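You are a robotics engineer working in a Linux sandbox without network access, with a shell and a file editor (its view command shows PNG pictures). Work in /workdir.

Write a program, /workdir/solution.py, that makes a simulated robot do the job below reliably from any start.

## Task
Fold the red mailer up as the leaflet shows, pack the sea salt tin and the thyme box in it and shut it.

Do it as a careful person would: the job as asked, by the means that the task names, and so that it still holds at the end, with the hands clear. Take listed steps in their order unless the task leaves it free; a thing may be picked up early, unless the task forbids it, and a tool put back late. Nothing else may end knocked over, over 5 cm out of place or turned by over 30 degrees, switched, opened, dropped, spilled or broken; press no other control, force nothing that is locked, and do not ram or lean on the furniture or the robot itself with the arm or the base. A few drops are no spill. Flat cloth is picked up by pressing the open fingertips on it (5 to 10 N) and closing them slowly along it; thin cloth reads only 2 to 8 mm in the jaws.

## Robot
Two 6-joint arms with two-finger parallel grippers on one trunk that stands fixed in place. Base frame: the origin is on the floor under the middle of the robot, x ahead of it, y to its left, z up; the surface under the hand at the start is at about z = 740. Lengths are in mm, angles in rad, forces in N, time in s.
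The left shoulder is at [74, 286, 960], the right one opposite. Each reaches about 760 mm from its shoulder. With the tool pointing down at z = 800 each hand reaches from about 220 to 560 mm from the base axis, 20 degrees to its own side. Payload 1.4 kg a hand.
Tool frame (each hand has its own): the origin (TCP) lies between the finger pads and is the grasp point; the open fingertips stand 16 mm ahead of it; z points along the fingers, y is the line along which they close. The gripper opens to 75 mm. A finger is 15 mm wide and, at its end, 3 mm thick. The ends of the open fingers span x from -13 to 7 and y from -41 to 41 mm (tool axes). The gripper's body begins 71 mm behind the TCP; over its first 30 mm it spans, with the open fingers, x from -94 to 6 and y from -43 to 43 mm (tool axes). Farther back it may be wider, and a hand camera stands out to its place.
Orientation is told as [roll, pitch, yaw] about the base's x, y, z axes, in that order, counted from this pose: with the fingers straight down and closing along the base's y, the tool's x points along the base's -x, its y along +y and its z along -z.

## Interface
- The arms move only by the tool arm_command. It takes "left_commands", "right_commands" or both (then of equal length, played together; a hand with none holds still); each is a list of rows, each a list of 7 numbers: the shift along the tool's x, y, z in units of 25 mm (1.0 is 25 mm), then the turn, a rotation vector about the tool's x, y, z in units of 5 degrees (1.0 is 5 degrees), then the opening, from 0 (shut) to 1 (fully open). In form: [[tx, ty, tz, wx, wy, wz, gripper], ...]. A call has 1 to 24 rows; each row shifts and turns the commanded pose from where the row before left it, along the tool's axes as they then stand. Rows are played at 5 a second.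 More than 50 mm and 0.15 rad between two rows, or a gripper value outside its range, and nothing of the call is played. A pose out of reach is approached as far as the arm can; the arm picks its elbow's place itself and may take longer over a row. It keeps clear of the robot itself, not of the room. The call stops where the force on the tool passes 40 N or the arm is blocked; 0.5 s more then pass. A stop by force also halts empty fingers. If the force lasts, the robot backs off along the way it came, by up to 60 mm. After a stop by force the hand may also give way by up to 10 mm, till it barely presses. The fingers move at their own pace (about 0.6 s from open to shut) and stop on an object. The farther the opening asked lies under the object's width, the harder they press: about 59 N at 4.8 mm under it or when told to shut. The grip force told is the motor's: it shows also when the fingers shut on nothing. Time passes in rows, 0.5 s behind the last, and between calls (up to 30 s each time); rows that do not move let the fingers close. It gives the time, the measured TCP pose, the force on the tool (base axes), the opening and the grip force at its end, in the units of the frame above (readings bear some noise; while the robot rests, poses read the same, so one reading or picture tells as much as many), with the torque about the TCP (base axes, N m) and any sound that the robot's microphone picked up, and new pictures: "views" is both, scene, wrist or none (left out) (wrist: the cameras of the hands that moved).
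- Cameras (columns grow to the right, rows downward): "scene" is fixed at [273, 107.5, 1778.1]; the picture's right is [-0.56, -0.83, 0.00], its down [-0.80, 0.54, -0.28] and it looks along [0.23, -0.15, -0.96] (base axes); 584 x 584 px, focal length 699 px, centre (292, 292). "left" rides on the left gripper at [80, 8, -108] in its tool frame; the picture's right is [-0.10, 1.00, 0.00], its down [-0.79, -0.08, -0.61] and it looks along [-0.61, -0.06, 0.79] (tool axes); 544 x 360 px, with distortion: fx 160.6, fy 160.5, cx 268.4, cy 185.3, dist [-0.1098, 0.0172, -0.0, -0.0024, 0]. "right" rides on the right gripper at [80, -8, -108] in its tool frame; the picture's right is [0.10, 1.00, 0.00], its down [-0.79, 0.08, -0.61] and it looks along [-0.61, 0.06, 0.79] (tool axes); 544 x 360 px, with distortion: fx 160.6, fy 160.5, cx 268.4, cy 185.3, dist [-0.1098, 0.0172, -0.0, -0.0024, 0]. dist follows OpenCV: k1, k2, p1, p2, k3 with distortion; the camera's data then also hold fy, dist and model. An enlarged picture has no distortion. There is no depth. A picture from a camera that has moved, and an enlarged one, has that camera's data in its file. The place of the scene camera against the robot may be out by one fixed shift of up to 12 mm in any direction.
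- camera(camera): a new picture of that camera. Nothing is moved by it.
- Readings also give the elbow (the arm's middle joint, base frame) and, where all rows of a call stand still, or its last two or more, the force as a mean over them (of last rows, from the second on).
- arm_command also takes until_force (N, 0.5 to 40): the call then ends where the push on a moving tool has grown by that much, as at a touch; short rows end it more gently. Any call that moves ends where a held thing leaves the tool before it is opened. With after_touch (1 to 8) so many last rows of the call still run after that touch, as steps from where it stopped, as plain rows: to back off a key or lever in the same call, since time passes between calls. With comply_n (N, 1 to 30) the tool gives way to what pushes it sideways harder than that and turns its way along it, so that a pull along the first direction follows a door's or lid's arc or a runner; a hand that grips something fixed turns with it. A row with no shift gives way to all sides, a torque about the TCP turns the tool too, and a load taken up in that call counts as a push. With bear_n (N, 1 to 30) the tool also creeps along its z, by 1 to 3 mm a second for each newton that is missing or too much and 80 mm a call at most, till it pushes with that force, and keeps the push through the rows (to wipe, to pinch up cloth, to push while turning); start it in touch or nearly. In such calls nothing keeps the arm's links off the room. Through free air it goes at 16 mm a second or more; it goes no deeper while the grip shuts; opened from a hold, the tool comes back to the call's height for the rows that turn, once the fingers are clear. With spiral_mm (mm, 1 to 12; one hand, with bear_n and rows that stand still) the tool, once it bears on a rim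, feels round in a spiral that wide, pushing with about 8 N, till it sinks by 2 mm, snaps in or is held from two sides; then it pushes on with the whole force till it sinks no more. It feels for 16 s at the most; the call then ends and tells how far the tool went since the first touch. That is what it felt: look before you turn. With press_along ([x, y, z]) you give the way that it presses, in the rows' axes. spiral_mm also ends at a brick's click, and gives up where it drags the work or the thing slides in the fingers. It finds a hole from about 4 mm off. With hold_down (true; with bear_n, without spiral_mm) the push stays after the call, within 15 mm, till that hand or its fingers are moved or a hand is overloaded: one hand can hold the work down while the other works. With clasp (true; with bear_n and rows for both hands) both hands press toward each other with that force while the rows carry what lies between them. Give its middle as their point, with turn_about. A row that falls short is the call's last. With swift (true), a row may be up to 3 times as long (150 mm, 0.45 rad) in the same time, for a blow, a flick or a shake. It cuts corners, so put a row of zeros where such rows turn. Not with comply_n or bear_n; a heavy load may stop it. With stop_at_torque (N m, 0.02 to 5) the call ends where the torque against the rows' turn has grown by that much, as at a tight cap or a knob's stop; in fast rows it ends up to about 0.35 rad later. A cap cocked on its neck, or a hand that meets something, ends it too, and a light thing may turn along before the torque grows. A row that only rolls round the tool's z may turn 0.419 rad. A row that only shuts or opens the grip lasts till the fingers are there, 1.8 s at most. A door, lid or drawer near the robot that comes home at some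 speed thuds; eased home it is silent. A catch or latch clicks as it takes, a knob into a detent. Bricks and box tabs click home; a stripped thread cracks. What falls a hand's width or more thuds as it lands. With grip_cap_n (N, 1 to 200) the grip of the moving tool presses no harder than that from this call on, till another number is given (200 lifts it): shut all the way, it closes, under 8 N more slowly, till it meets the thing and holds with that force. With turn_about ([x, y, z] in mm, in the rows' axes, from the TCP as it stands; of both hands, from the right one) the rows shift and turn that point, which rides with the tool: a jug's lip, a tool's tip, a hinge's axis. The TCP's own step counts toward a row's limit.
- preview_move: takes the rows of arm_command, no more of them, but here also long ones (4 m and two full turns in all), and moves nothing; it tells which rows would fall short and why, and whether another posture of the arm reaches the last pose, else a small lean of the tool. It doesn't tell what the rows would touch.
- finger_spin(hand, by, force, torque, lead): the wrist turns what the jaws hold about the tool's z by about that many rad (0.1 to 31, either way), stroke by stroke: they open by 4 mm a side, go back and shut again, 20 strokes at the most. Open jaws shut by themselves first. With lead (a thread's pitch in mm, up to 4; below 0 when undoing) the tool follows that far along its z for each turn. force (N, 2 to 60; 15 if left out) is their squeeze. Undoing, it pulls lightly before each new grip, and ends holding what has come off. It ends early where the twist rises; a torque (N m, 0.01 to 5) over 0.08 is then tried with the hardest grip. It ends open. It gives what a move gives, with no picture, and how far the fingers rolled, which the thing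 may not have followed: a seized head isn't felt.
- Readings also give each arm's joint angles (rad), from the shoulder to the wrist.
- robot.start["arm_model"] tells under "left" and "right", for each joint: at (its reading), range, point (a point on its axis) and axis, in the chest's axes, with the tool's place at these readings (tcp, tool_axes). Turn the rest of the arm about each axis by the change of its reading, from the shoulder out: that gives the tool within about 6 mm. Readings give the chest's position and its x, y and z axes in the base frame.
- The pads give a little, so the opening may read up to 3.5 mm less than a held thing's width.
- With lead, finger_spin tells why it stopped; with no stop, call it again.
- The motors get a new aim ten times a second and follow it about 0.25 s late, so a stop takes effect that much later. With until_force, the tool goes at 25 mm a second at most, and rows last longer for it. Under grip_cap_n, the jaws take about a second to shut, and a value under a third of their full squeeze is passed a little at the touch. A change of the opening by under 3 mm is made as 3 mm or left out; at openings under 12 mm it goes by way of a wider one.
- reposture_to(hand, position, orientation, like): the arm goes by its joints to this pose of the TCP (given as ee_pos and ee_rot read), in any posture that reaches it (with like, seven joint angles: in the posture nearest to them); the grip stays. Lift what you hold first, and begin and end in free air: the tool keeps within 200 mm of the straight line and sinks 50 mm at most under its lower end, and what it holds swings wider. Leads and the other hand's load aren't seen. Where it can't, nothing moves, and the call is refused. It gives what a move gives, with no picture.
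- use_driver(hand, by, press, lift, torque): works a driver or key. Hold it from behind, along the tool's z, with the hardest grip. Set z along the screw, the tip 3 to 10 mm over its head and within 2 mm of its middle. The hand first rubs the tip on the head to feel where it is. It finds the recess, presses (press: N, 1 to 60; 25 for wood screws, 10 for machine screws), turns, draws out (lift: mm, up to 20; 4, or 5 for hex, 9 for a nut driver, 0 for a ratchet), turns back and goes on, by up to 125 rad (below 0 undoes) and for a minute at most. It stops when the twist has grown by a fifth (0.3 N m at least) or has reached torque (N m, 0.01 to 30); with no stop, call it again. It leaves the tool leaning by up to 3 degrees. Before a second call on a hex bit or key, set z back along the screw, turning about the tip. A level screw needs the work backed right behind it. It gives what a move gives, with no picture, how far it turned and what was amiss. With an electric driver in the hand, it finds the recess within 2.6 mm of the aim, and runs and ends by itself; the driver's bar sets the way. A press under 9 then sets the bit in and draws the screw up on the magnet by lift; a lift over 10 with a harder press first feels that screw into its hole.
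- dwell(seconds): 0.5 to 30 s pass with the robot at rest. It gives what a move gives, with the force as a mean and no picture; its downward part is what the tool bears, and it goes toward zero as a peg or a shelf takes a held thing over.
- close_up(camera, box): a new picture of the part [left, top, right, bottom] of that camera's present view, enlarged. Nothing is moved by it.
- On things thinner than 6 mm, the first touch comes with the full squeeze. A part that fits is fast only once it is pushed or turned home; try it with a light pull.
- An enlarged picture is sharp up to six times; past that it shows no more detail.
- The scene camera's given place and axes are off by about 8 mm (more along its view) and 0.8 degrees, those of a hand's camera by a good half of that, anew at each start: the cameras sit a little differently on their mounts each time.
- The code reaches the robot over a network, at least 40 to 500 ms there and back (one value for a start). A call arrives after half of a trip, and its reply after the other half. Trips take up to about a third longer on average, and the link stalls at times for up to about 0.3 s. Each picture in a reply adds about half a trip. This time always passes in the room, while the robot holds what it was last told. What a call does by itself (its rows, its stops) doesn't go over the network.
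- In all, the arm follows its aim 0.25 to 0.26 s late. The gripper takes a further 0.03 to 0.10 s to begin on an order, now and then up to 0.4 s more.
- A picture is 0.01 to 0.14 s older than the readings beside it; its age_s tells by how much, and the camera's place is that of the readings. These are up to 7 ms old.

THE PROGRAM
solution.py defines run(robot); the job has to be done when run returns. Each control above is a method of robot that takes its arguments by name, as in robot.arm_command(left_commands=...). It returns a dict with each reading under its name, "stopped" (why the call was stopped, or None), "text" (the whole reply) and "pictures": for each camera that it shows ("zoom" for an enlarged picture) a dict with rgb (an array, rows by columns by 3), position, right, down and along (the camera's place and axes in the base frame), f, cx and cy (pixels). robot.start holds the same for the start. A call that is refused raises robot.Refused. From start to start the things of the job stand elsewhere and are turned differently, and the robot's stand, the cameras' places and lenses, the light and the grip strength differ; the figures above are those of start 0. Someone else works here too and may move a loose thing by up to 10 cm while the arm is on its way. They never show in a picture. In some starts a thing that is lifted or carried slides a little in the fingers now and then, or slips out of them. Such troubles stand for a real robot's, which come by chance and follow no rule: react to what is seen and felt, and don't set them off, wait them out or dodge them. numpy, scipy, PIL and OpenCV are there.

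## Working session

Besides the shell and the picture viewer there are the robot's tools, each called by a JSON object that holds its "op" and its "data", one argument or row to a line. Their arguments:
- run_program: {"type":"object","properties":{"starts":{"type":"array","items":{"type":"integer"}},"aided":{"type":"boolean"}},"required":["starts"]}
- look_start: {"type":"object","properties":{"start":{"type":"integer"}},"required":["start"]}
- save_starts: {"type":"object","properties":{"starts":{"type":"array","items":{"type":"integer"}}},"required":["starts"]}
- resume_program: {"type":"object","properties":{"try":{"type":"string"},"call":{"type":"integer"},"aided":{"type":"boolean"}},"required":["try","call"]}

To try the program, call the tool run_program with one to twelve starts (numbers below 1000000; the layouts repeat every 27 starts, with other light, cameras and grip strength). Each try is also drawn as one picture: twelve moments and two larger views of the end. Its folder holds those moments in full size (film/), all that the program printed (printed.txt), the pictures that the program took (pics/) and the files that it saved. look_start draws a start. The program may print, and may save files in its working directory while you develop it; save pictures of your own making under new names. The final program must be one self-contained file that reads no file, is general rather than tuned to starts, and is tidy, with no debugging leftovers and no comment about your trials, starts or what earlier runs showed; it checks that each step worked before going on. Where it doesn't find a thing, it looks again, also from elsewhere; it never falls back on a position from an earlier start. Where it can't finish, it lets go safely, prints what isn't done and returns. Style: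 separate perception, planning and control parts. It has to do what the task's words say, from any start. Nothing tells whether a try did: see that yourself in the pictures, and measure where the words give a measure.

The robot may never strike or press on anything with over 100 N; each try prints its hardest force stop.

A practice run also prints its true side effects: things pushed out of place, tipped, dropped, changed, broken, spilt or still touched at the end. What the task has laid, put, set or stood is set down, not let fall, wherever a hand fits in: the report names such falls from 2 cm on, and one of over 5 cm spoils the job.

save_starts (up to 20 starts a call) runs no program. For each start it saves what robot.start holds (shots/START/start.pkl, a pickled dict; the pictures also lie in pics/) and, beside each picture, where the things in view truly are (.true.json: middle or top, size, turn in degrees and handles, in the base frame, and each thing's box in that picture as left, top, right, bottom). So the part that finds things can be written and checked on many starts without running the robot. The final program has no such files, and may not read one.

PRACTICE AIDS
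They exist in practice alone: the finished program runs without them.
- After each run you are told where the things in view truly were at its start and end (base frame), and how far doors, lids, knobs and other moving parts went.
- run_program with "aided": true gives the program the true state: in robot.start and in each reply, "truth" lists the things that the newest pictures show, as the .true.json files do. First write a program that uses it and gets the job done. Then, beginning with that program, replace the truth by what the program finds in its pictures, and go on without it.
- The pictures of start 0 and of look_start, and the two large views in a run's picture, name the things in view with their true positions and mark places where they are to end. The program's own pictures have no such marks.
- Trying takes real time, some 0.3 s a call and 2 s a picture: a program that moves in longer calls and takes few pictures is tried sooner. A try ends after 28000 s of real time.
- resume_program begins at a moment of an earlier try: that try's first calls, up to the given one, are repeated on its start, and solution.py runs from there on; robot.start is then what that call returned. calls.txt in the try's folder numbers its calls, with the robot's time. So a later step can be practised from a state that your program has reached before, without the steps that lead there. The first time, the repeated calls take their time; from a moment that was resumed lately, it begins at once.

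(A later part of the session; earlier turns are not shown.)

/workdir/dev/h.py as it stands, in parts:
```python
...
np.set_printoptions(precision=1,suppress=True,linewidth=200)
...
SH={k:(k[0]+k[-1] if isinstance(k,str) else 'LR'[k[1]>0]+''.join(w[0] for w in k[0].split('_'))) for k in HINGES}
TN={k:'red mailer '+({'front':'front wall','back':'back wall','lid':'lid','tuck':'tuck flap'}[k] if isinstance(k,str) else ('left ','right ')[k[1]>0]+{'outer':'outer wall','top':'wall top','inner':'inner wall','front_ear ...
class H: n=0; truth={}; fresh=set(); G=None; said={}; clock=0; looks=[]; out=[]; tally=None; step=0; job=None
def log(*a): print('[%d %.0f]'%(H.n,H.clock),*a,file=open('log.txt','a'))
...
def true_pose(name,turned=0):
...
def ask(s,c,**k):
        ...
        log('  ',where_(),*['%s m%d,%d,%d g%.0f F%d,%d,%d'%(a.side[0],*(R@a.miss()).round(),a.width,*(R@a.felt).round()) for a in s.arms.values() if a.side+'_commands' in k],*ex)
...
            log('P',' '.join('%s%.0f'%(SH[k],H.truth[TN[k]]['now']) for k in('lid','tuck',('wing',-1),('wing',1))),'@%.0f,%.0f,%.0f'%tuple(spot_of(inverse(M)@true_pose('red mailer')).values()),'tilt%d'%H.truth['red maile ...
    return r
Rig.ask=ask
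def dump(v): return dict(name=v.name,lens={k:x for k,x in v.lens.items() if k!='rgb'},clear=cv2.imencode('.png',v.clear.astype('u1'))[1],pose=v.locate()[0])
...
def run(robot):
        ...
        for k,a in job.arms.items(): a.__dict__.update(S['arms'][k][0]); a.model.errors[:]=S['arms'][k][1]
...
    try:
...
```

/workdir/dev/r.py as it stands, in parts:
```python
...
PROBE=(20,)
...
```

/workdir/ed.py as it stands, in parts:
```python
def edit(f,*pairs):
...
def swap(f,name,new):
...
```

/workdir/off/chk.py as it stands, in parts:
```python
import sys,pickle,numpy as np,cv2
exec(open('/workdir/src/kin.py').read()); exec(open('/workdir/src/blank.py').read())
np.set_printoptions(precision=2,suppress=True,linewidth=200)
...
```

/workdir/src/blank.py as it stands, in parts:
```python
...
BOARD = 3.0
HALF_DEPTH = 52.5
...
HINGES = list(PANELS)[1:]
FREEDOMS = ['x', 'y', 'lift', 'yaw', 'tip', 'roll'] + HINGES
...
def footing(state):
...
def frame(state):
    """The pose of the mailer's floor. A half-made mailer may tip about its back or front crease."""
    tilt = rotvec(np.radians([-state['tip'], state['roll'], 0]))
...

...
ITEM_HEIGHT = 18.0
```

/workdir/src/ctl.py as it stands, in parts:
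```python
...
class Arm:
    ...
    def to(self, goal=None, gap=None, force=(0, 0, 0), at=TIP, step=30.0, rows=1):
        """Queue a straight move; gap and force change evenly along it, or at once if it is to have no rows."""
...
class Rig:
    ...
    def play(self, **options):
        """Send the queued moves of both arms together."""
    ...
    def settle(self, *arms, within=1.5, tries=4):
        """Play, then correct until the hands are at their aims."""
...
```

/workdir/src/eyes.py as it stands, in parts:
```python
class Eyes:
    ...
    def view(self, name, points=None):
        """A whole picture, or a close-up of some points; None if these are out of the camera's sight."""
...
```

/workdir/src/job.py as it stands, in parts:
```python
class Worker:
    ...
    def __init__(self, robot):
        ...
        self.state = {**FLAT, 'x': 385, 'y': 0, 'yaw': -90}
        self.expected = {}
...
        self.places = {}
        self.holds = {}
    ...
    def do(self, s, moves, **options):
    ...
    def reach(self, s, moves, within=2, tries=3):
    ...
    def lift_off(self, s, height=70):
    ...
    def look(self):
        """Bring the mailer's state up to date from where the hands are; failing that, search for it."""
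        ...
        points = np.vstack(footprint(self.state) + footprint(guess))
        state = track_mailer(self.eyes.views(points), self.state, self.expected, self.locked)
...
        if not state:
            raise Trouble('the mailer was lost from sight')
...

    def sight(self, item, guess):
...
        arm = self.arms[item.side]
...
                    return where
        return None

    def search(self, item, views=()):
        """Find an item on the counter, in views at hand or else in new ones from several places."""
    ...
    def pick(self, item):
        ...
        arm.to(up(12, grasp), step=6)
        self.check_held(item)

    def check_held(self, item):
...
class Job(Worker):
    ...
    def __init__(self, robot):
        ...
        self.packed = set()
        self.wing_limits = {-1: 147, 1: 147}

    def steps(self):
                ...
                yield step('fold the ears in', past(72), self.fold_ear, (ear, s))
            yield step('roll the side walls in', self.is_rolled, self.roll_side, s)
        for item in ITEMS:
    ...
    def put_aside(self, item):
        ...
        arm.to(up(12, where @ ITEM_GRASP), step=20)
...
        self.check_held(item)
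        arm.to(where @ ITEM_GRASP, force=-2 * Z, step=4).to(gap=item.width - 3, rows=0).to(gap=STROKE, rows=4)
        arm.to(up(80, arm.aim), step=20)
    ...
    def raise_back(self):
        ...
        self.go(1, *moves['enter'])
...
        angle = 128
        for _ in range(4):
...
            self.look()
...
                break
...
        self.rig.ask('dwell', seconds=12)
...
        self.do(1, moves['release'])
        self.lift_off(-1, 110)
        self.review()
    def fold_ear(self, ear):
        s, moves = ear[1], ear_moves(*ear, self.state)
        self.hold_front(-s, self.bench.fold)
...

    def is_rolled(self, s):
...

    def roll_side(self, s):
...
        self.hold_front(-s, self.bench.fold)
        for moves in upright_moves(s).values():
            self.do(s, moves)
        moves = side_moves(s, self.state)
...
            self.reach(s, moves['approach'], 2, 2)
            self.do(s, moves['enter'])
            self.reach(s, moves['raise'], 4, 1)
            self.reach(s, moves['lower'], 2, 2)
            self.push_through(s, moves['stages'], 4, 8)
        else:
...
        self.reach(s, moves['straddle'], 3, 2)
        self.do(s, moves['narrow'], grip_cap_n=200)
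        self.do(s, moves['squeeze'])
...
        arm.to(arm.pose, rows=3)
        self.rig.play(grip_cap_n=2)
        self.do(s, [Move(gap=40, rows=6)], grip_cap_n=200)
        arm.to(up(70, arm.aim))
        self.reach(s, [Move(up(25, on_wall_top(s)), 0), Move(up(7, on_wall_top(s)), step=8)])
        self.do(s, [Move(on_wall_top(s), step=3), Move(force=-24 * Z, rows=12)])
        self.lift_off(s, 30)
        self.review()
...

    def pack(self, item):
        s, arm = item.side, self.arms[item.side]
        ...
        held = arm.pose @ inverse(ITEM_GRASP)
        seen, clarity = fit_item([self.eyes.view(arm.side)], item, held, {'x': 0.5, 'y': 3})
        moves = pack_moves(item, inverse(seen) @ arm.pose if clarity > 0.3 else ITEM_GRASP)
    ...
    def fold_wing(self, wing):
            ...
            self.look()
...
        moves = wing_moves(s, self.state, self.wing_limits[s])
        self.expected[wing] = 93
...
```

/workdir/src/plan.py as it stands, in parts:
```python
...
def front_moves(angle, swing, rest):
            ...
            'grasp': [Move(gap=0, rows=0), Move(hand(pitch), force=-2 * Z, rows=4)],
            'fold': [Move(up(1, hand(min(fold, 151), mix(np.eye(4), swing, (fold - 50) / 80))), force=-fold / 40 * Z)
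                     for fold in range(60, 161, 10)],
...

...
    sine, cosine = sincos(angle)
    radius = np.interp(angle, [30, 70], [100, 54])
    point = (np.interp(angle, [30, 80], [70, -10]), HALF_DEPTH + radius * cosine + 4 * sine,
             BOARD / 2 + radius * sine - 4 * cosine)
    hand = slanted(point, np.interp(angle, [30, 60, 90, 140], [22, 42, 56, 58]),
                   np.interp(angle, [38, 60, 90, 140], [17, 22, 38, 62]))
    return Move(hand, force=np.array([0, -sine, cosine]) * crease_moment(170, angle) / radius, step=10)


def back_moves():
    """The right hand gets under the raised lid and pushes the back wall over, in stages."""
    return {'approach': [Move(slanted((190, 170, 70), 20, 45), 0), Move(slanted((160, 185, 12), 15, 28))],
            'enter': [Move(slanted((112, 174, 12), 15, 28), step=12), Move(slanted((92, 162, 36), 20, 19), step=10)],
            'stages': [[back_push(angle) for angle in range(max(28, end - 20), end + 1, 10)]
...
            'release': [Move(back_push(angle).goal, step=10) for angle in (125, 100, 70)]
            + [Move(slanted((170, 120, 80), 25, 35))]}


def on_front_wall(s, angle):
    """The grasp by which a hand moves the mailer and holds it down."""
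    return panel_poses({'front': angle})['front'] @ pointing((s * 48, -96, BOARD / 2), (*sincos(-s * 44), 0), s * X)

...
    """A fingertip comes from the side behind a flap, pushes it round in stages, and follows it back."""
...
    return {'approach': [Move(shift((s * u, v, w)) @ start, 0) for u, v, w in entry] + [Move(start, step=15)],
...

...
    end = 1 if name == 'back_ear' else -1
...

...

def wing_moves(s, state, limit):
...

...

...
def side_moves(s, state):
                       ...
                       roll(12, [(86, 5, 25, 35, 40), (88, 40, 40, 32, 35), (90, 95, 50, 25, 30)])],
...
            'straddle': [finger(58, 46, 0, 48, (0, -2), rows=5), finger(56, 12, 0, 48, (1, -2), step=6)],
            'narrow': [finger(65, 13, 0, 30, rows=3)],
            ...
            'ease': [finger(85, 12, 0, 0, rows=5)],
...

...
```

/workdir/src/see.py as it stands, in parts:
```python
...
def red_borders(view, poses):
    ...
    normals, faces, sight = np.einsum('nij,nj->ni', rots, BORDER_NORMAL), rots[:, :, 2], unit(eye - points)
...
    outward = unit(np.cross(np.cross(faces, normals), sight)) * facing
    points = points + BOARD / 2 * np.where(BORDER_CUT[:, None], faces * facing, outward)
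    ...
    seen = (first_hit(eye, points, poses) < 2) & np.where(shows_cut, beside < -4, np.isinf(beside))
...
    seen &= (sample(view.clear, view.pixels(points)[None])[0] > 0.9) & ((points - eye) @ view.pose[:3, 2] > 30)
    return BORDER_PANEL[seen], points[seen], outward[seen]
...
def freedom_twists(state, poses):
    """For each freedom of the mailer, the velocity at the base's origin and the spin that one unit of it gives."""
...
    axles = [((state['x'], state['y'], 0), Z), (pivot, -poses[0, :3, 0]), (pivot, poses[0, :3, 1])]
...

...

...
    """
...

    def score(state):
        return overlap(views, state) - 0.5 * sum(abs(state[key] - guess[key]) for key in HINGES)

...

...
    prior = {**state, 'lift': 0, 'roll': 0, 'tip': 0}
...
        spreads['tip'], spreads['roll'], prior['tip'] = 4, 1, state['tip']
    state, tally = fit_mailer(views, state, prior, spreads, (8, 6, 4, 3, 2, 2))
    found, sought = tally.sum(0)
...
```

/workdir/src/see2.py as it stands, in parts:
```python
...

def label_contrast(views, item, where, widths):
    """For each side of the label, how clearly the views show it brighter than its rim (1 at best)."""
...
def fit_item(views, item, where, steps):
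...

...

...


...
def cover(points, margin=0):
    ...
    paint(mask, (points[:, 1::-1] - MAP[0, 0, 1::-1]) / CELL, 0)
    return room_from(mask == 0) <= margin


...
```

View /workdir/pics/m.png

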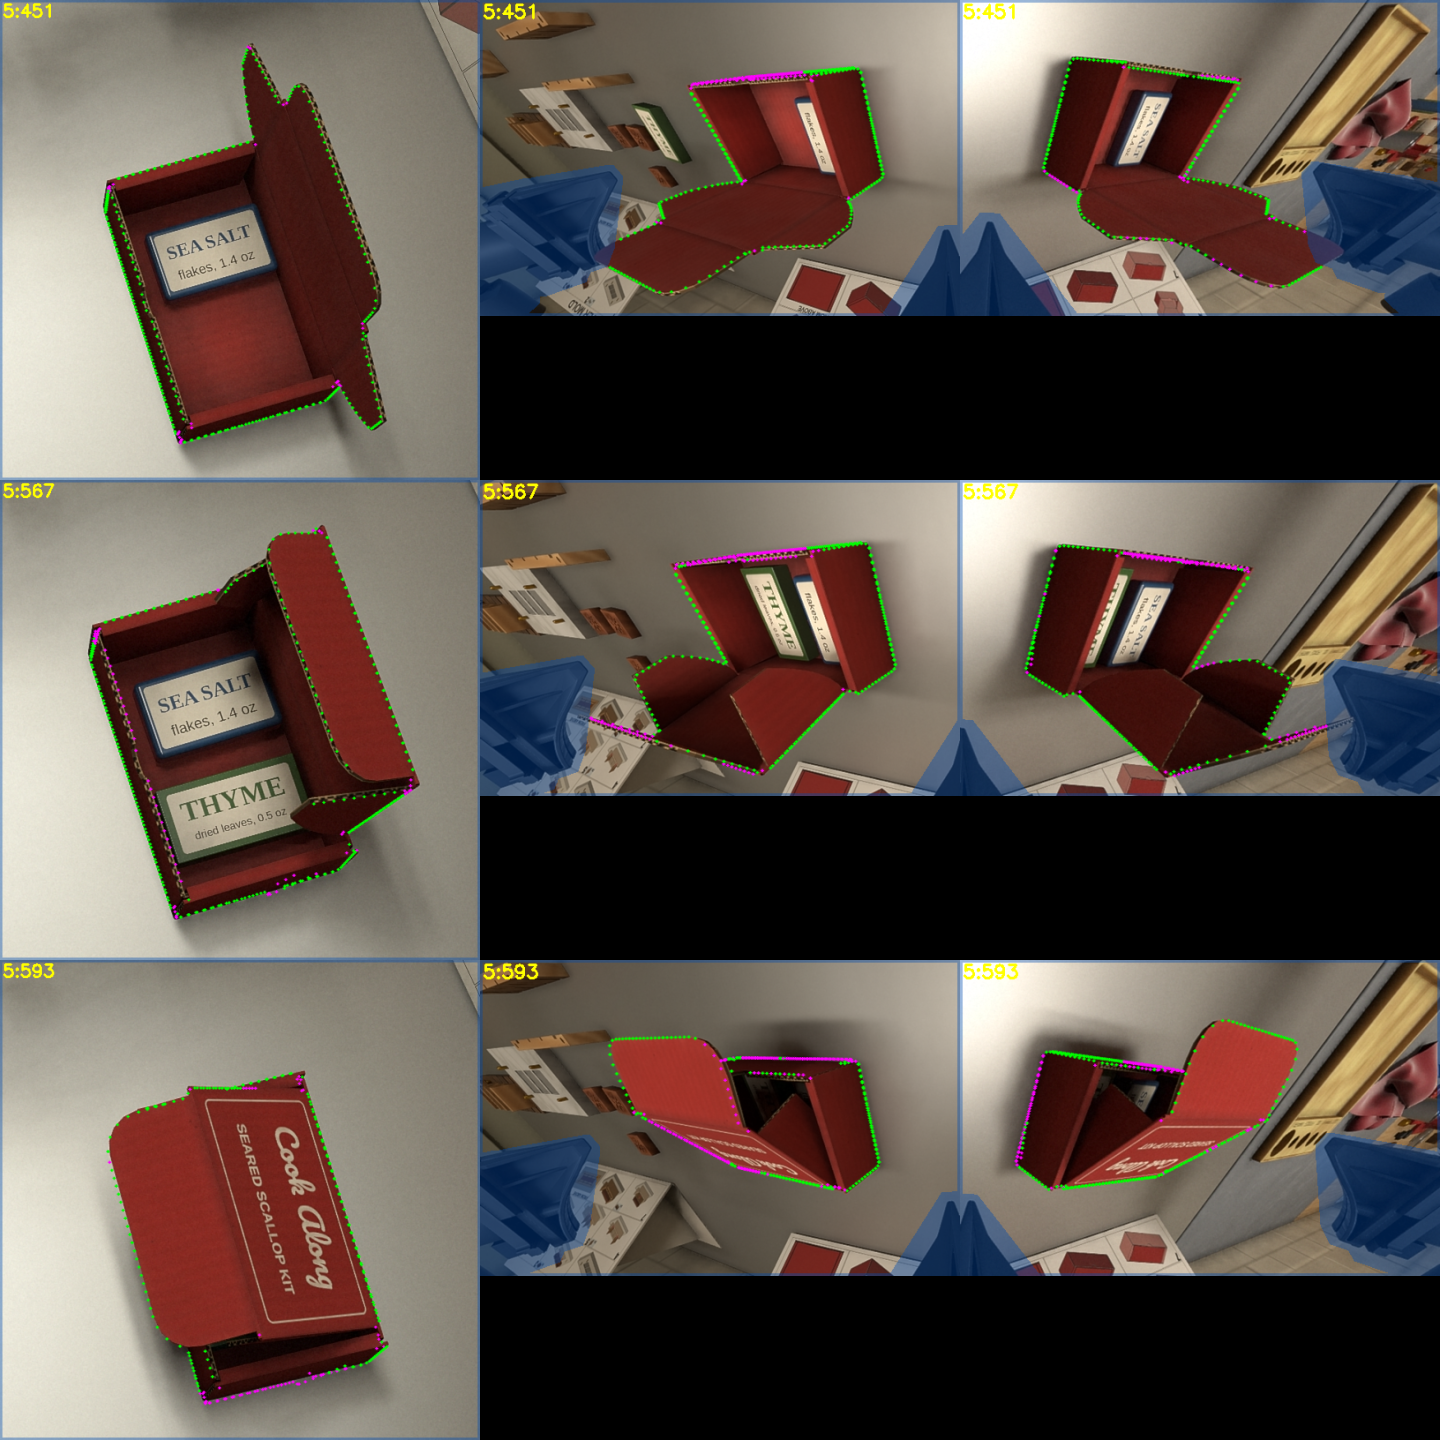

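```bash
cd /workdir; python3 - <<'E'
from ed import *
edit('src/see.py','''    facing = np.sign((faces * sight).sum(1))[:, None]
''','''    aspect = (faces * sight).sum(1)
    facing = np.sign(aspect)[:, None]
''','''    seen &= (sample(view.clear''','''    seen &= np.abs(aspect) > 0.1
    seen &= (sample(view.clear''')
swap('src/see.py','track_mailer','''
def track_mailer(views, last, expected, locked, radius=0):
    """The mailer's state, from the last one, the changes expected since and the creases that are locked.

    It is sought within a radius of where it should be. Gives None if the views do not bear the result out.
    """
    guess = {**last, **expected, **locked}
    loose = [key for key in HINGES if key in expected and key not in locked]
    steps = {key: step for key, step in dict(x=8, y=8, yaw=4, tip=4, back=6, lid=6).items() if key not in locked}

    def score(state):
        return overlap(views, state) - 0.5 * sum(abs(state[key] - guess[key]) for key in HINGES)

    def improve(state):
        offsets = range(-radius, radius + 1, 40)
        state = max(({**state, 'x': state['x'] + x, 'y': state['y'] + y} for x in offsets for y in offsets), key=score)
        for _ in range(2):
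            state = climb(score, state, steps, 2)[0]
            for key in loose:
                state = max([state] + [{**state, key: angle} for angle in range(-20, 151, 10)], key=score)
        return climb(score, state, {**steps, **dict.fromkeys(loose, 8)}, 3)[0]

    state = max((improve({**{key: guess[key] + share * (last[key] - guess[key]) for key in guess}, **locked})
                 for share in ((0, 0.5, 1) if expected else (0,))), key=score)
    spreads = {**dict.fromkeys(FREEDOMS, 3), 'x': 8, 'y': 8, **dict.fromkeys([*locked, 'lift', 'roll', 'tip'], 0.3)}
    prior = {**state, 'lift': 0, 'roll': 0, 'tip': 0}
    if abs(state['tip']) > 2:
        spreads['tip'], spreads['roll'], prior['tip'] = 4, 1, state['tip']
    state, tally = fit_mailer(views, state, prior, spreads, (8, 6, 4, 3, 2, 2))
    found, sought = tally.sum(0)
    return state if found > max(60, 0.65 * sought) else None
''')
edit('src/see2.py','''    change = dict.fromkeys(steps, 0.0)
    for widths, rounds in (((2, 3.5, 5), 2), ((0.7, 1.5, 2.5), 5)):
        change, score = climb(lambda c: label_contrast(views, item, moved(c), widths).mean(), change, steps, rounds)
    return moved(change), score
''','''    def clarity(change, widths=(0.7, 1.5, 2.5)):
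        return label_contrast(views, item, moved(change), widths).mean()

    grid = [{**dict.fromkeys(steps, 0), 'x': x * steps['x'], 'y': y * steps['y']}
            for x in range(-4, 5) for y in range(-5, 6)]
    seeds = sorted(grid, key=functools.partial(clarity, widths=(2, 3, 4)))[-4:]
    change, best = max((climb(clarity, seed, steps, 4) for seed in seeds), key=lambda found: found[1])
    return moved(change), best
''',"where, widths=(0.7, 1.5, 2.5)):","where, widths):")
edit('src/blank.py','''    return footing(state) @ shift(state['lift'] * Z) @ about(HALF_DEPTH * Y, tilt)''','''    return footing(state) @ shift(state['lift'] * Z) @ about(np.copysign(HALF_DEPTH, state['tip']) * Y, tilt)''',
"A half-made mailer may tip back on to its lid.","A half-made mailer may tip about its back or front crease.")
edit('src/see.py',"pivot = apply(poses[0], HALF_DEPTH * Y)","pivot = apply(poses[0], np.copysign(HALF_DEPTH, state['tip']) * Y)")
edit('src/job.py','''        self.expected = {}
        self.places''','''        self.expected = {}
        self.locked = {('top', -1): 0, ('top', 1): 0}
        self.places''','''self.eyes.views(points), self.state, self.expected)
        if not state:
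            views = self.eyes.views()
            state = track_mailer(views, guess, search_mailer(views, guess))
''','''self.eyes.views(points), self.state, self.expected, self.locked)
        state = state or track_mailer(self.eyes.views(), self.state, self.expected, self.locked, 120)
''')
swap('src/job.py','sight','''
    def sight(self, item, guess):
        """The item's pose, if a close-up shows it near a guess; the hand's own camera counts first when near."""
        arm = self.arms[item.side]
        near = np.linalg.norm((arm.aim - guess)[:3, 3]) < 180
        for name in (arm.side, 'scene') if near else ('scene', arm.side):
            if view := self.eyes.view(name, apply(guess, corners((-55, -65, 0), (55, 65, ITEM_HEIGHT)))):
                where, clarity = fit_item([view], item, guess, {'x': 4, 'y': 4, 'yaw': 6})
                if clarity > 0.45:
                    return where
        return None
''')
edit('src/job.py',"""        self.check_held(item)
        arm.to(where @ ITEM_GRASP""","""        self.rig.settle(arm, within=3)
        self.check_held(item)
        arm.to(where @ ITEM_GRASP""","{'x': 2, 'y': 4, 'z': 3, 'pitch': 6}","{'x': 0.5, 'y': 3}")
# back wall: closed loop
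edit('src/plan.py','''def back_moves():
    """The right hand gets under the raised lid and pushes the back wall over, in stages."""
    def push(angle):
        sine, cosine = sincos(angle)
        radius = np.interp(angle, [30, 70], [100, 54])
        point = (np.interp(angle, [30, 80], [70, -10]), HALF_DEPTH + radius * cosine + 4 * sine,
                 BOARD / 2 + radius * sine - 4 * cosine)
        hand = slanted(point, np.interp(angle, [30, 60, 90, 140], [22, 42, 56, 58]),
                       np.interp(angle, [38, 60, 90, 140], [17, 22, 38, 62]))
        return Move(hand, force=np.array([0, -sine, cosine]) * crease_moment(170, angle) / radius, step=10)

''','''def back_push(angle):
    sine, cosine = sincos(angle)
    radius = np.interp(angle, [30, 70], [100, 54])
    point = (np.interp(angle, [30, 80], [70, -10]), HALF_DEPTH + radius * cosine + 4 * sine,
             BOARD / 2 + radius * sine - 4 * cosine)
    hand = slanted(point, np.interp(angle, [30, 60, 90, 140], [22, 42, 56, 58]),
                   np.interp(angle, [38, 60, 90, 140], [17, 22, 38, 62]))
    return Move(hand, force=np.array([0, -sine, cosine]) * crease_moment(170, angle) / radius, step=10)


def back_moves():
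    """The right hand gets under the raised lid and pushes the back wall over, in stages."""
''','''[[push(angle) for angle in range(max(28, end - 20), end + 1, 10)] for end in (38, 68, 98, 128)]
            + [[push(138), push(148)]],
            'release': [Move(push(angle).goal''','''[[back_push(angle) for angle in range(max(28, end - 20), end + 1, 10)]
                       for end in (38, 68, 98, 128)],
            'release': [Move(back_push(angle).goal''',
"min(fold, 153)","min(fold, 151)",
"def flap_moves(s, push, stages, entry):","def flap_moves(s, push, now, stages, entry):","start = push(-35, 42).goal","start = push(min(-35, now - 25), 42).goal",
"def ear_moves(name, s):","def ear_moves(name, s, state):",
"    return flap_moves(s, push, [range(-20, 41, 15), (55, 70, 85), (100, 115), (130, 145)], [(35, 0, 78), (35, 0, 8)])","    stages = [range(-20, 41, 15), (55, 70, 85), (100, 115), (130, 145)]\n    return flap_moves(s, push, state[name, s], stages, [(40, 0, 78), (40, 0, 8)])",
"    return flap_moves(s, push, [range(-8, 83, 15), np.linspace(97, limit, 5)], [(80, -60, 10), (50, 0, 10)])","    stages = [range(-8, 83, 15), np.linspace(97, limit, 5)]\n    return flap_moves(s, push, state['wing', s], stages, [(80, -60, 10), (50, 0, 10)])",
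"""            'draw': [finger(85, 8, 0, 0, (0, -12), rows=6)]}""","""            'draw': [finger(85, 7, 0, 0, (0, -force), rows=5) for force in (12, 18, 24)],
            'regrip': [finger(80, 12, 0, 18, rows=4), finger(80, 20, 0, 18, rows=2), finger(85, 20, 0, 0, rows=7)]}""")
edit('src/job.py',"""        self.push_through(1, moves['stages'], 6, 12)
        self.do(1, moves['release'])
""","""        self.push_through(1, moves['stages'], 6, 0.5)
        angle = 128
        for _ in range(4):
            self.expected.update(back=min(angle, 142), lid=0)
            self.look()
            if self.state['back'] > 141.5:
                break
            angle = min(156, angle + min(12, 144.5 - self.state['back']))
            self.reach(1, [back_push(angle)], 6, 1)
        self.rig.ask('dwell', seconds=12)
        self.expected.update(back=84, lid=0)
        self.do(1, moves['release'])
""","ear_moves(*ear)","ear_moves(*ear, self.state)","{-1: 154, 1: 154}","{-1: 147, 1: 147}",
"""        self.wing_limits[s] += 6
""","""        if self.state[wing] > 60:
            self.wing_limits[s] = min(170, self.wing_limits[s] + (92 - self.state[wing]) / 0.6)
""")
swap('src/job.py','is_rolled','''
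    def is_rolled(self, s):
        return ('outer', s) in self.locked
''')
swap('src/job.py','roll_side','''
    def roll_side(self, s):
        arm, clicks = self.arms[s], self.rig.clicks
        self.hold_front(-s, self.bench.fold)
        for moves in upright_moves(s).values():
            self.do(s, moves)
        moves = side_moves(s, self.state)
        done = {('outer', s): 90, ('top', s): 94, ('inner', s): 86, **{(ear, s): 90 for ear in EAR_HAND}}
        self.locked.pop(('top', s), None)
        self.expected.update(done, back=89)
        if self.state['outer', s] < 70:
            self.reach(s, moves['approach'], 2, 2)
            self.do(s, moves['enter'])
            self.reach(s, moves['raise'], 4, 1)
            self.reach(s, moves['lower'], 2, 2)
            self.push_through(s, moves['stages'], 4, 8)
        else:
            self.reach(s, moves['above'])
        self.reach(s, moves['straddle'], 3, 2)
        self.do(s, moves['narrow'], grip_cap_n=200)
        self.do(s, moves['squeeze'])
        for grip, phase in ((6, 'ease'), (9, 'regrip'), (4, 'regrip')):
            for stroke in [moves[phase]] + [[move] for move in moves['draw']]:
                if self.rig.clicks < clicks + 2:
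                    self.do(s, stroke, grip_cap_n=grip)
        arm.to(arm.pose, rows=3)
        self.rig.play(grip_cap_n=2)
        self.do(s, [Move(gap=40, rows=6)], grip_cap_n=200)
        arm.to(up(70, arm.aim))
        self.reach(s, [Move(up(25, on_wall_top(s)), 0), Move(up(7, on_wall_top(s)), step=8)])
        self.do(s, [Move(on_wall_top(s), step=3), Move(force=-24 * Z, rows=12)])
        self.lift_off(s, 30)
        self.review()
        if self.rig.clicks > clicks and self.state['outer', s] > 84:
            self.locked.update(done)
            if self.is_rolled(-s):
                self.locked.update(front=90, back=90)
''')
edit('src/plan.py',"""            'straddle':""","""            'above': [finger(150, 110, 0, 48), finger(58, 85, 0, 48)],
            'straddle':""")
edit('dev/h.py',"RESUME=None; STOP=99","RESUME=None; STOP=99; PROBE=()","""*ex)
    return r""","""*ex)
        if H.step in PROBE and H.truth:
            M=footing(H.job.state); [H.job.eyes.view(n,apply(M,corners((-90,-90,0),(90,70,170)))) for n in('scene','left')] if not any(a.rows for a in s.arms.values()) else 0
            log('P',' '.join('%s%.0f'%(SH[k],H.truth[TN[k]]['now']) for k in('lid','tuck',('wing',-1),('wing',1))),'@%.0f,%.0f,%.0f'%tuple(spot_of(inverse(M)@true_pose('red mailer')).values()),'tilt%d'%H.truth['red mailer']['tilt'])
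    return r""","        job.rig.ask('dwell',seconds=.5)","        job.rig.ask('dwell',seconds=.5); globals().get('PATCH',id)(job)")
E
cat > res.sh <<'E'
#!/bin/bash
# res.sh run step [python]  -> builds and prints the call to resume at
cd /workdir; echo -e "RESUME=('$1',$2)\n$3" > dev/r.py; ./mk.sh dev/h.py dev/r.py; python3 -c "import pickle;print(pickle.load(open('runs/$1/state_$2.pkl','rb'))['H'][0])"
E
chmod +x res.sh; ./res.sh 059_start5 17 "PROBE=(20,)\ndef PATCH(j): j.locked={**{(n,s):a for s in(-1,1) for n,a in dict(outer=90,top=94,inner=86,front_ear=90,back_ear=90).items()},'front':90,'back':90}; j.wing_limits={-1:147,1:147}; Job.complete.__defaults__=(2,)"
```

```text
486
```

```bash
cd /workdir && ls && wc -l src/*.py
```

```text
dev
dry.sh
ed.py
exp
lg.py
marks.sh
mk.sh
mont.py
off
pics
res.sh
runs
shots
solution.py
src
src_old
start0
  111 src/arm.py
  100 src/blank.py
  152 src/ctl.py
   59 src/eyes.py
  516 src/job.py
  139 src/kin.py
  409 src/plan.py
  246 src/see.py
  110 src/see2.py
 1842 total
```

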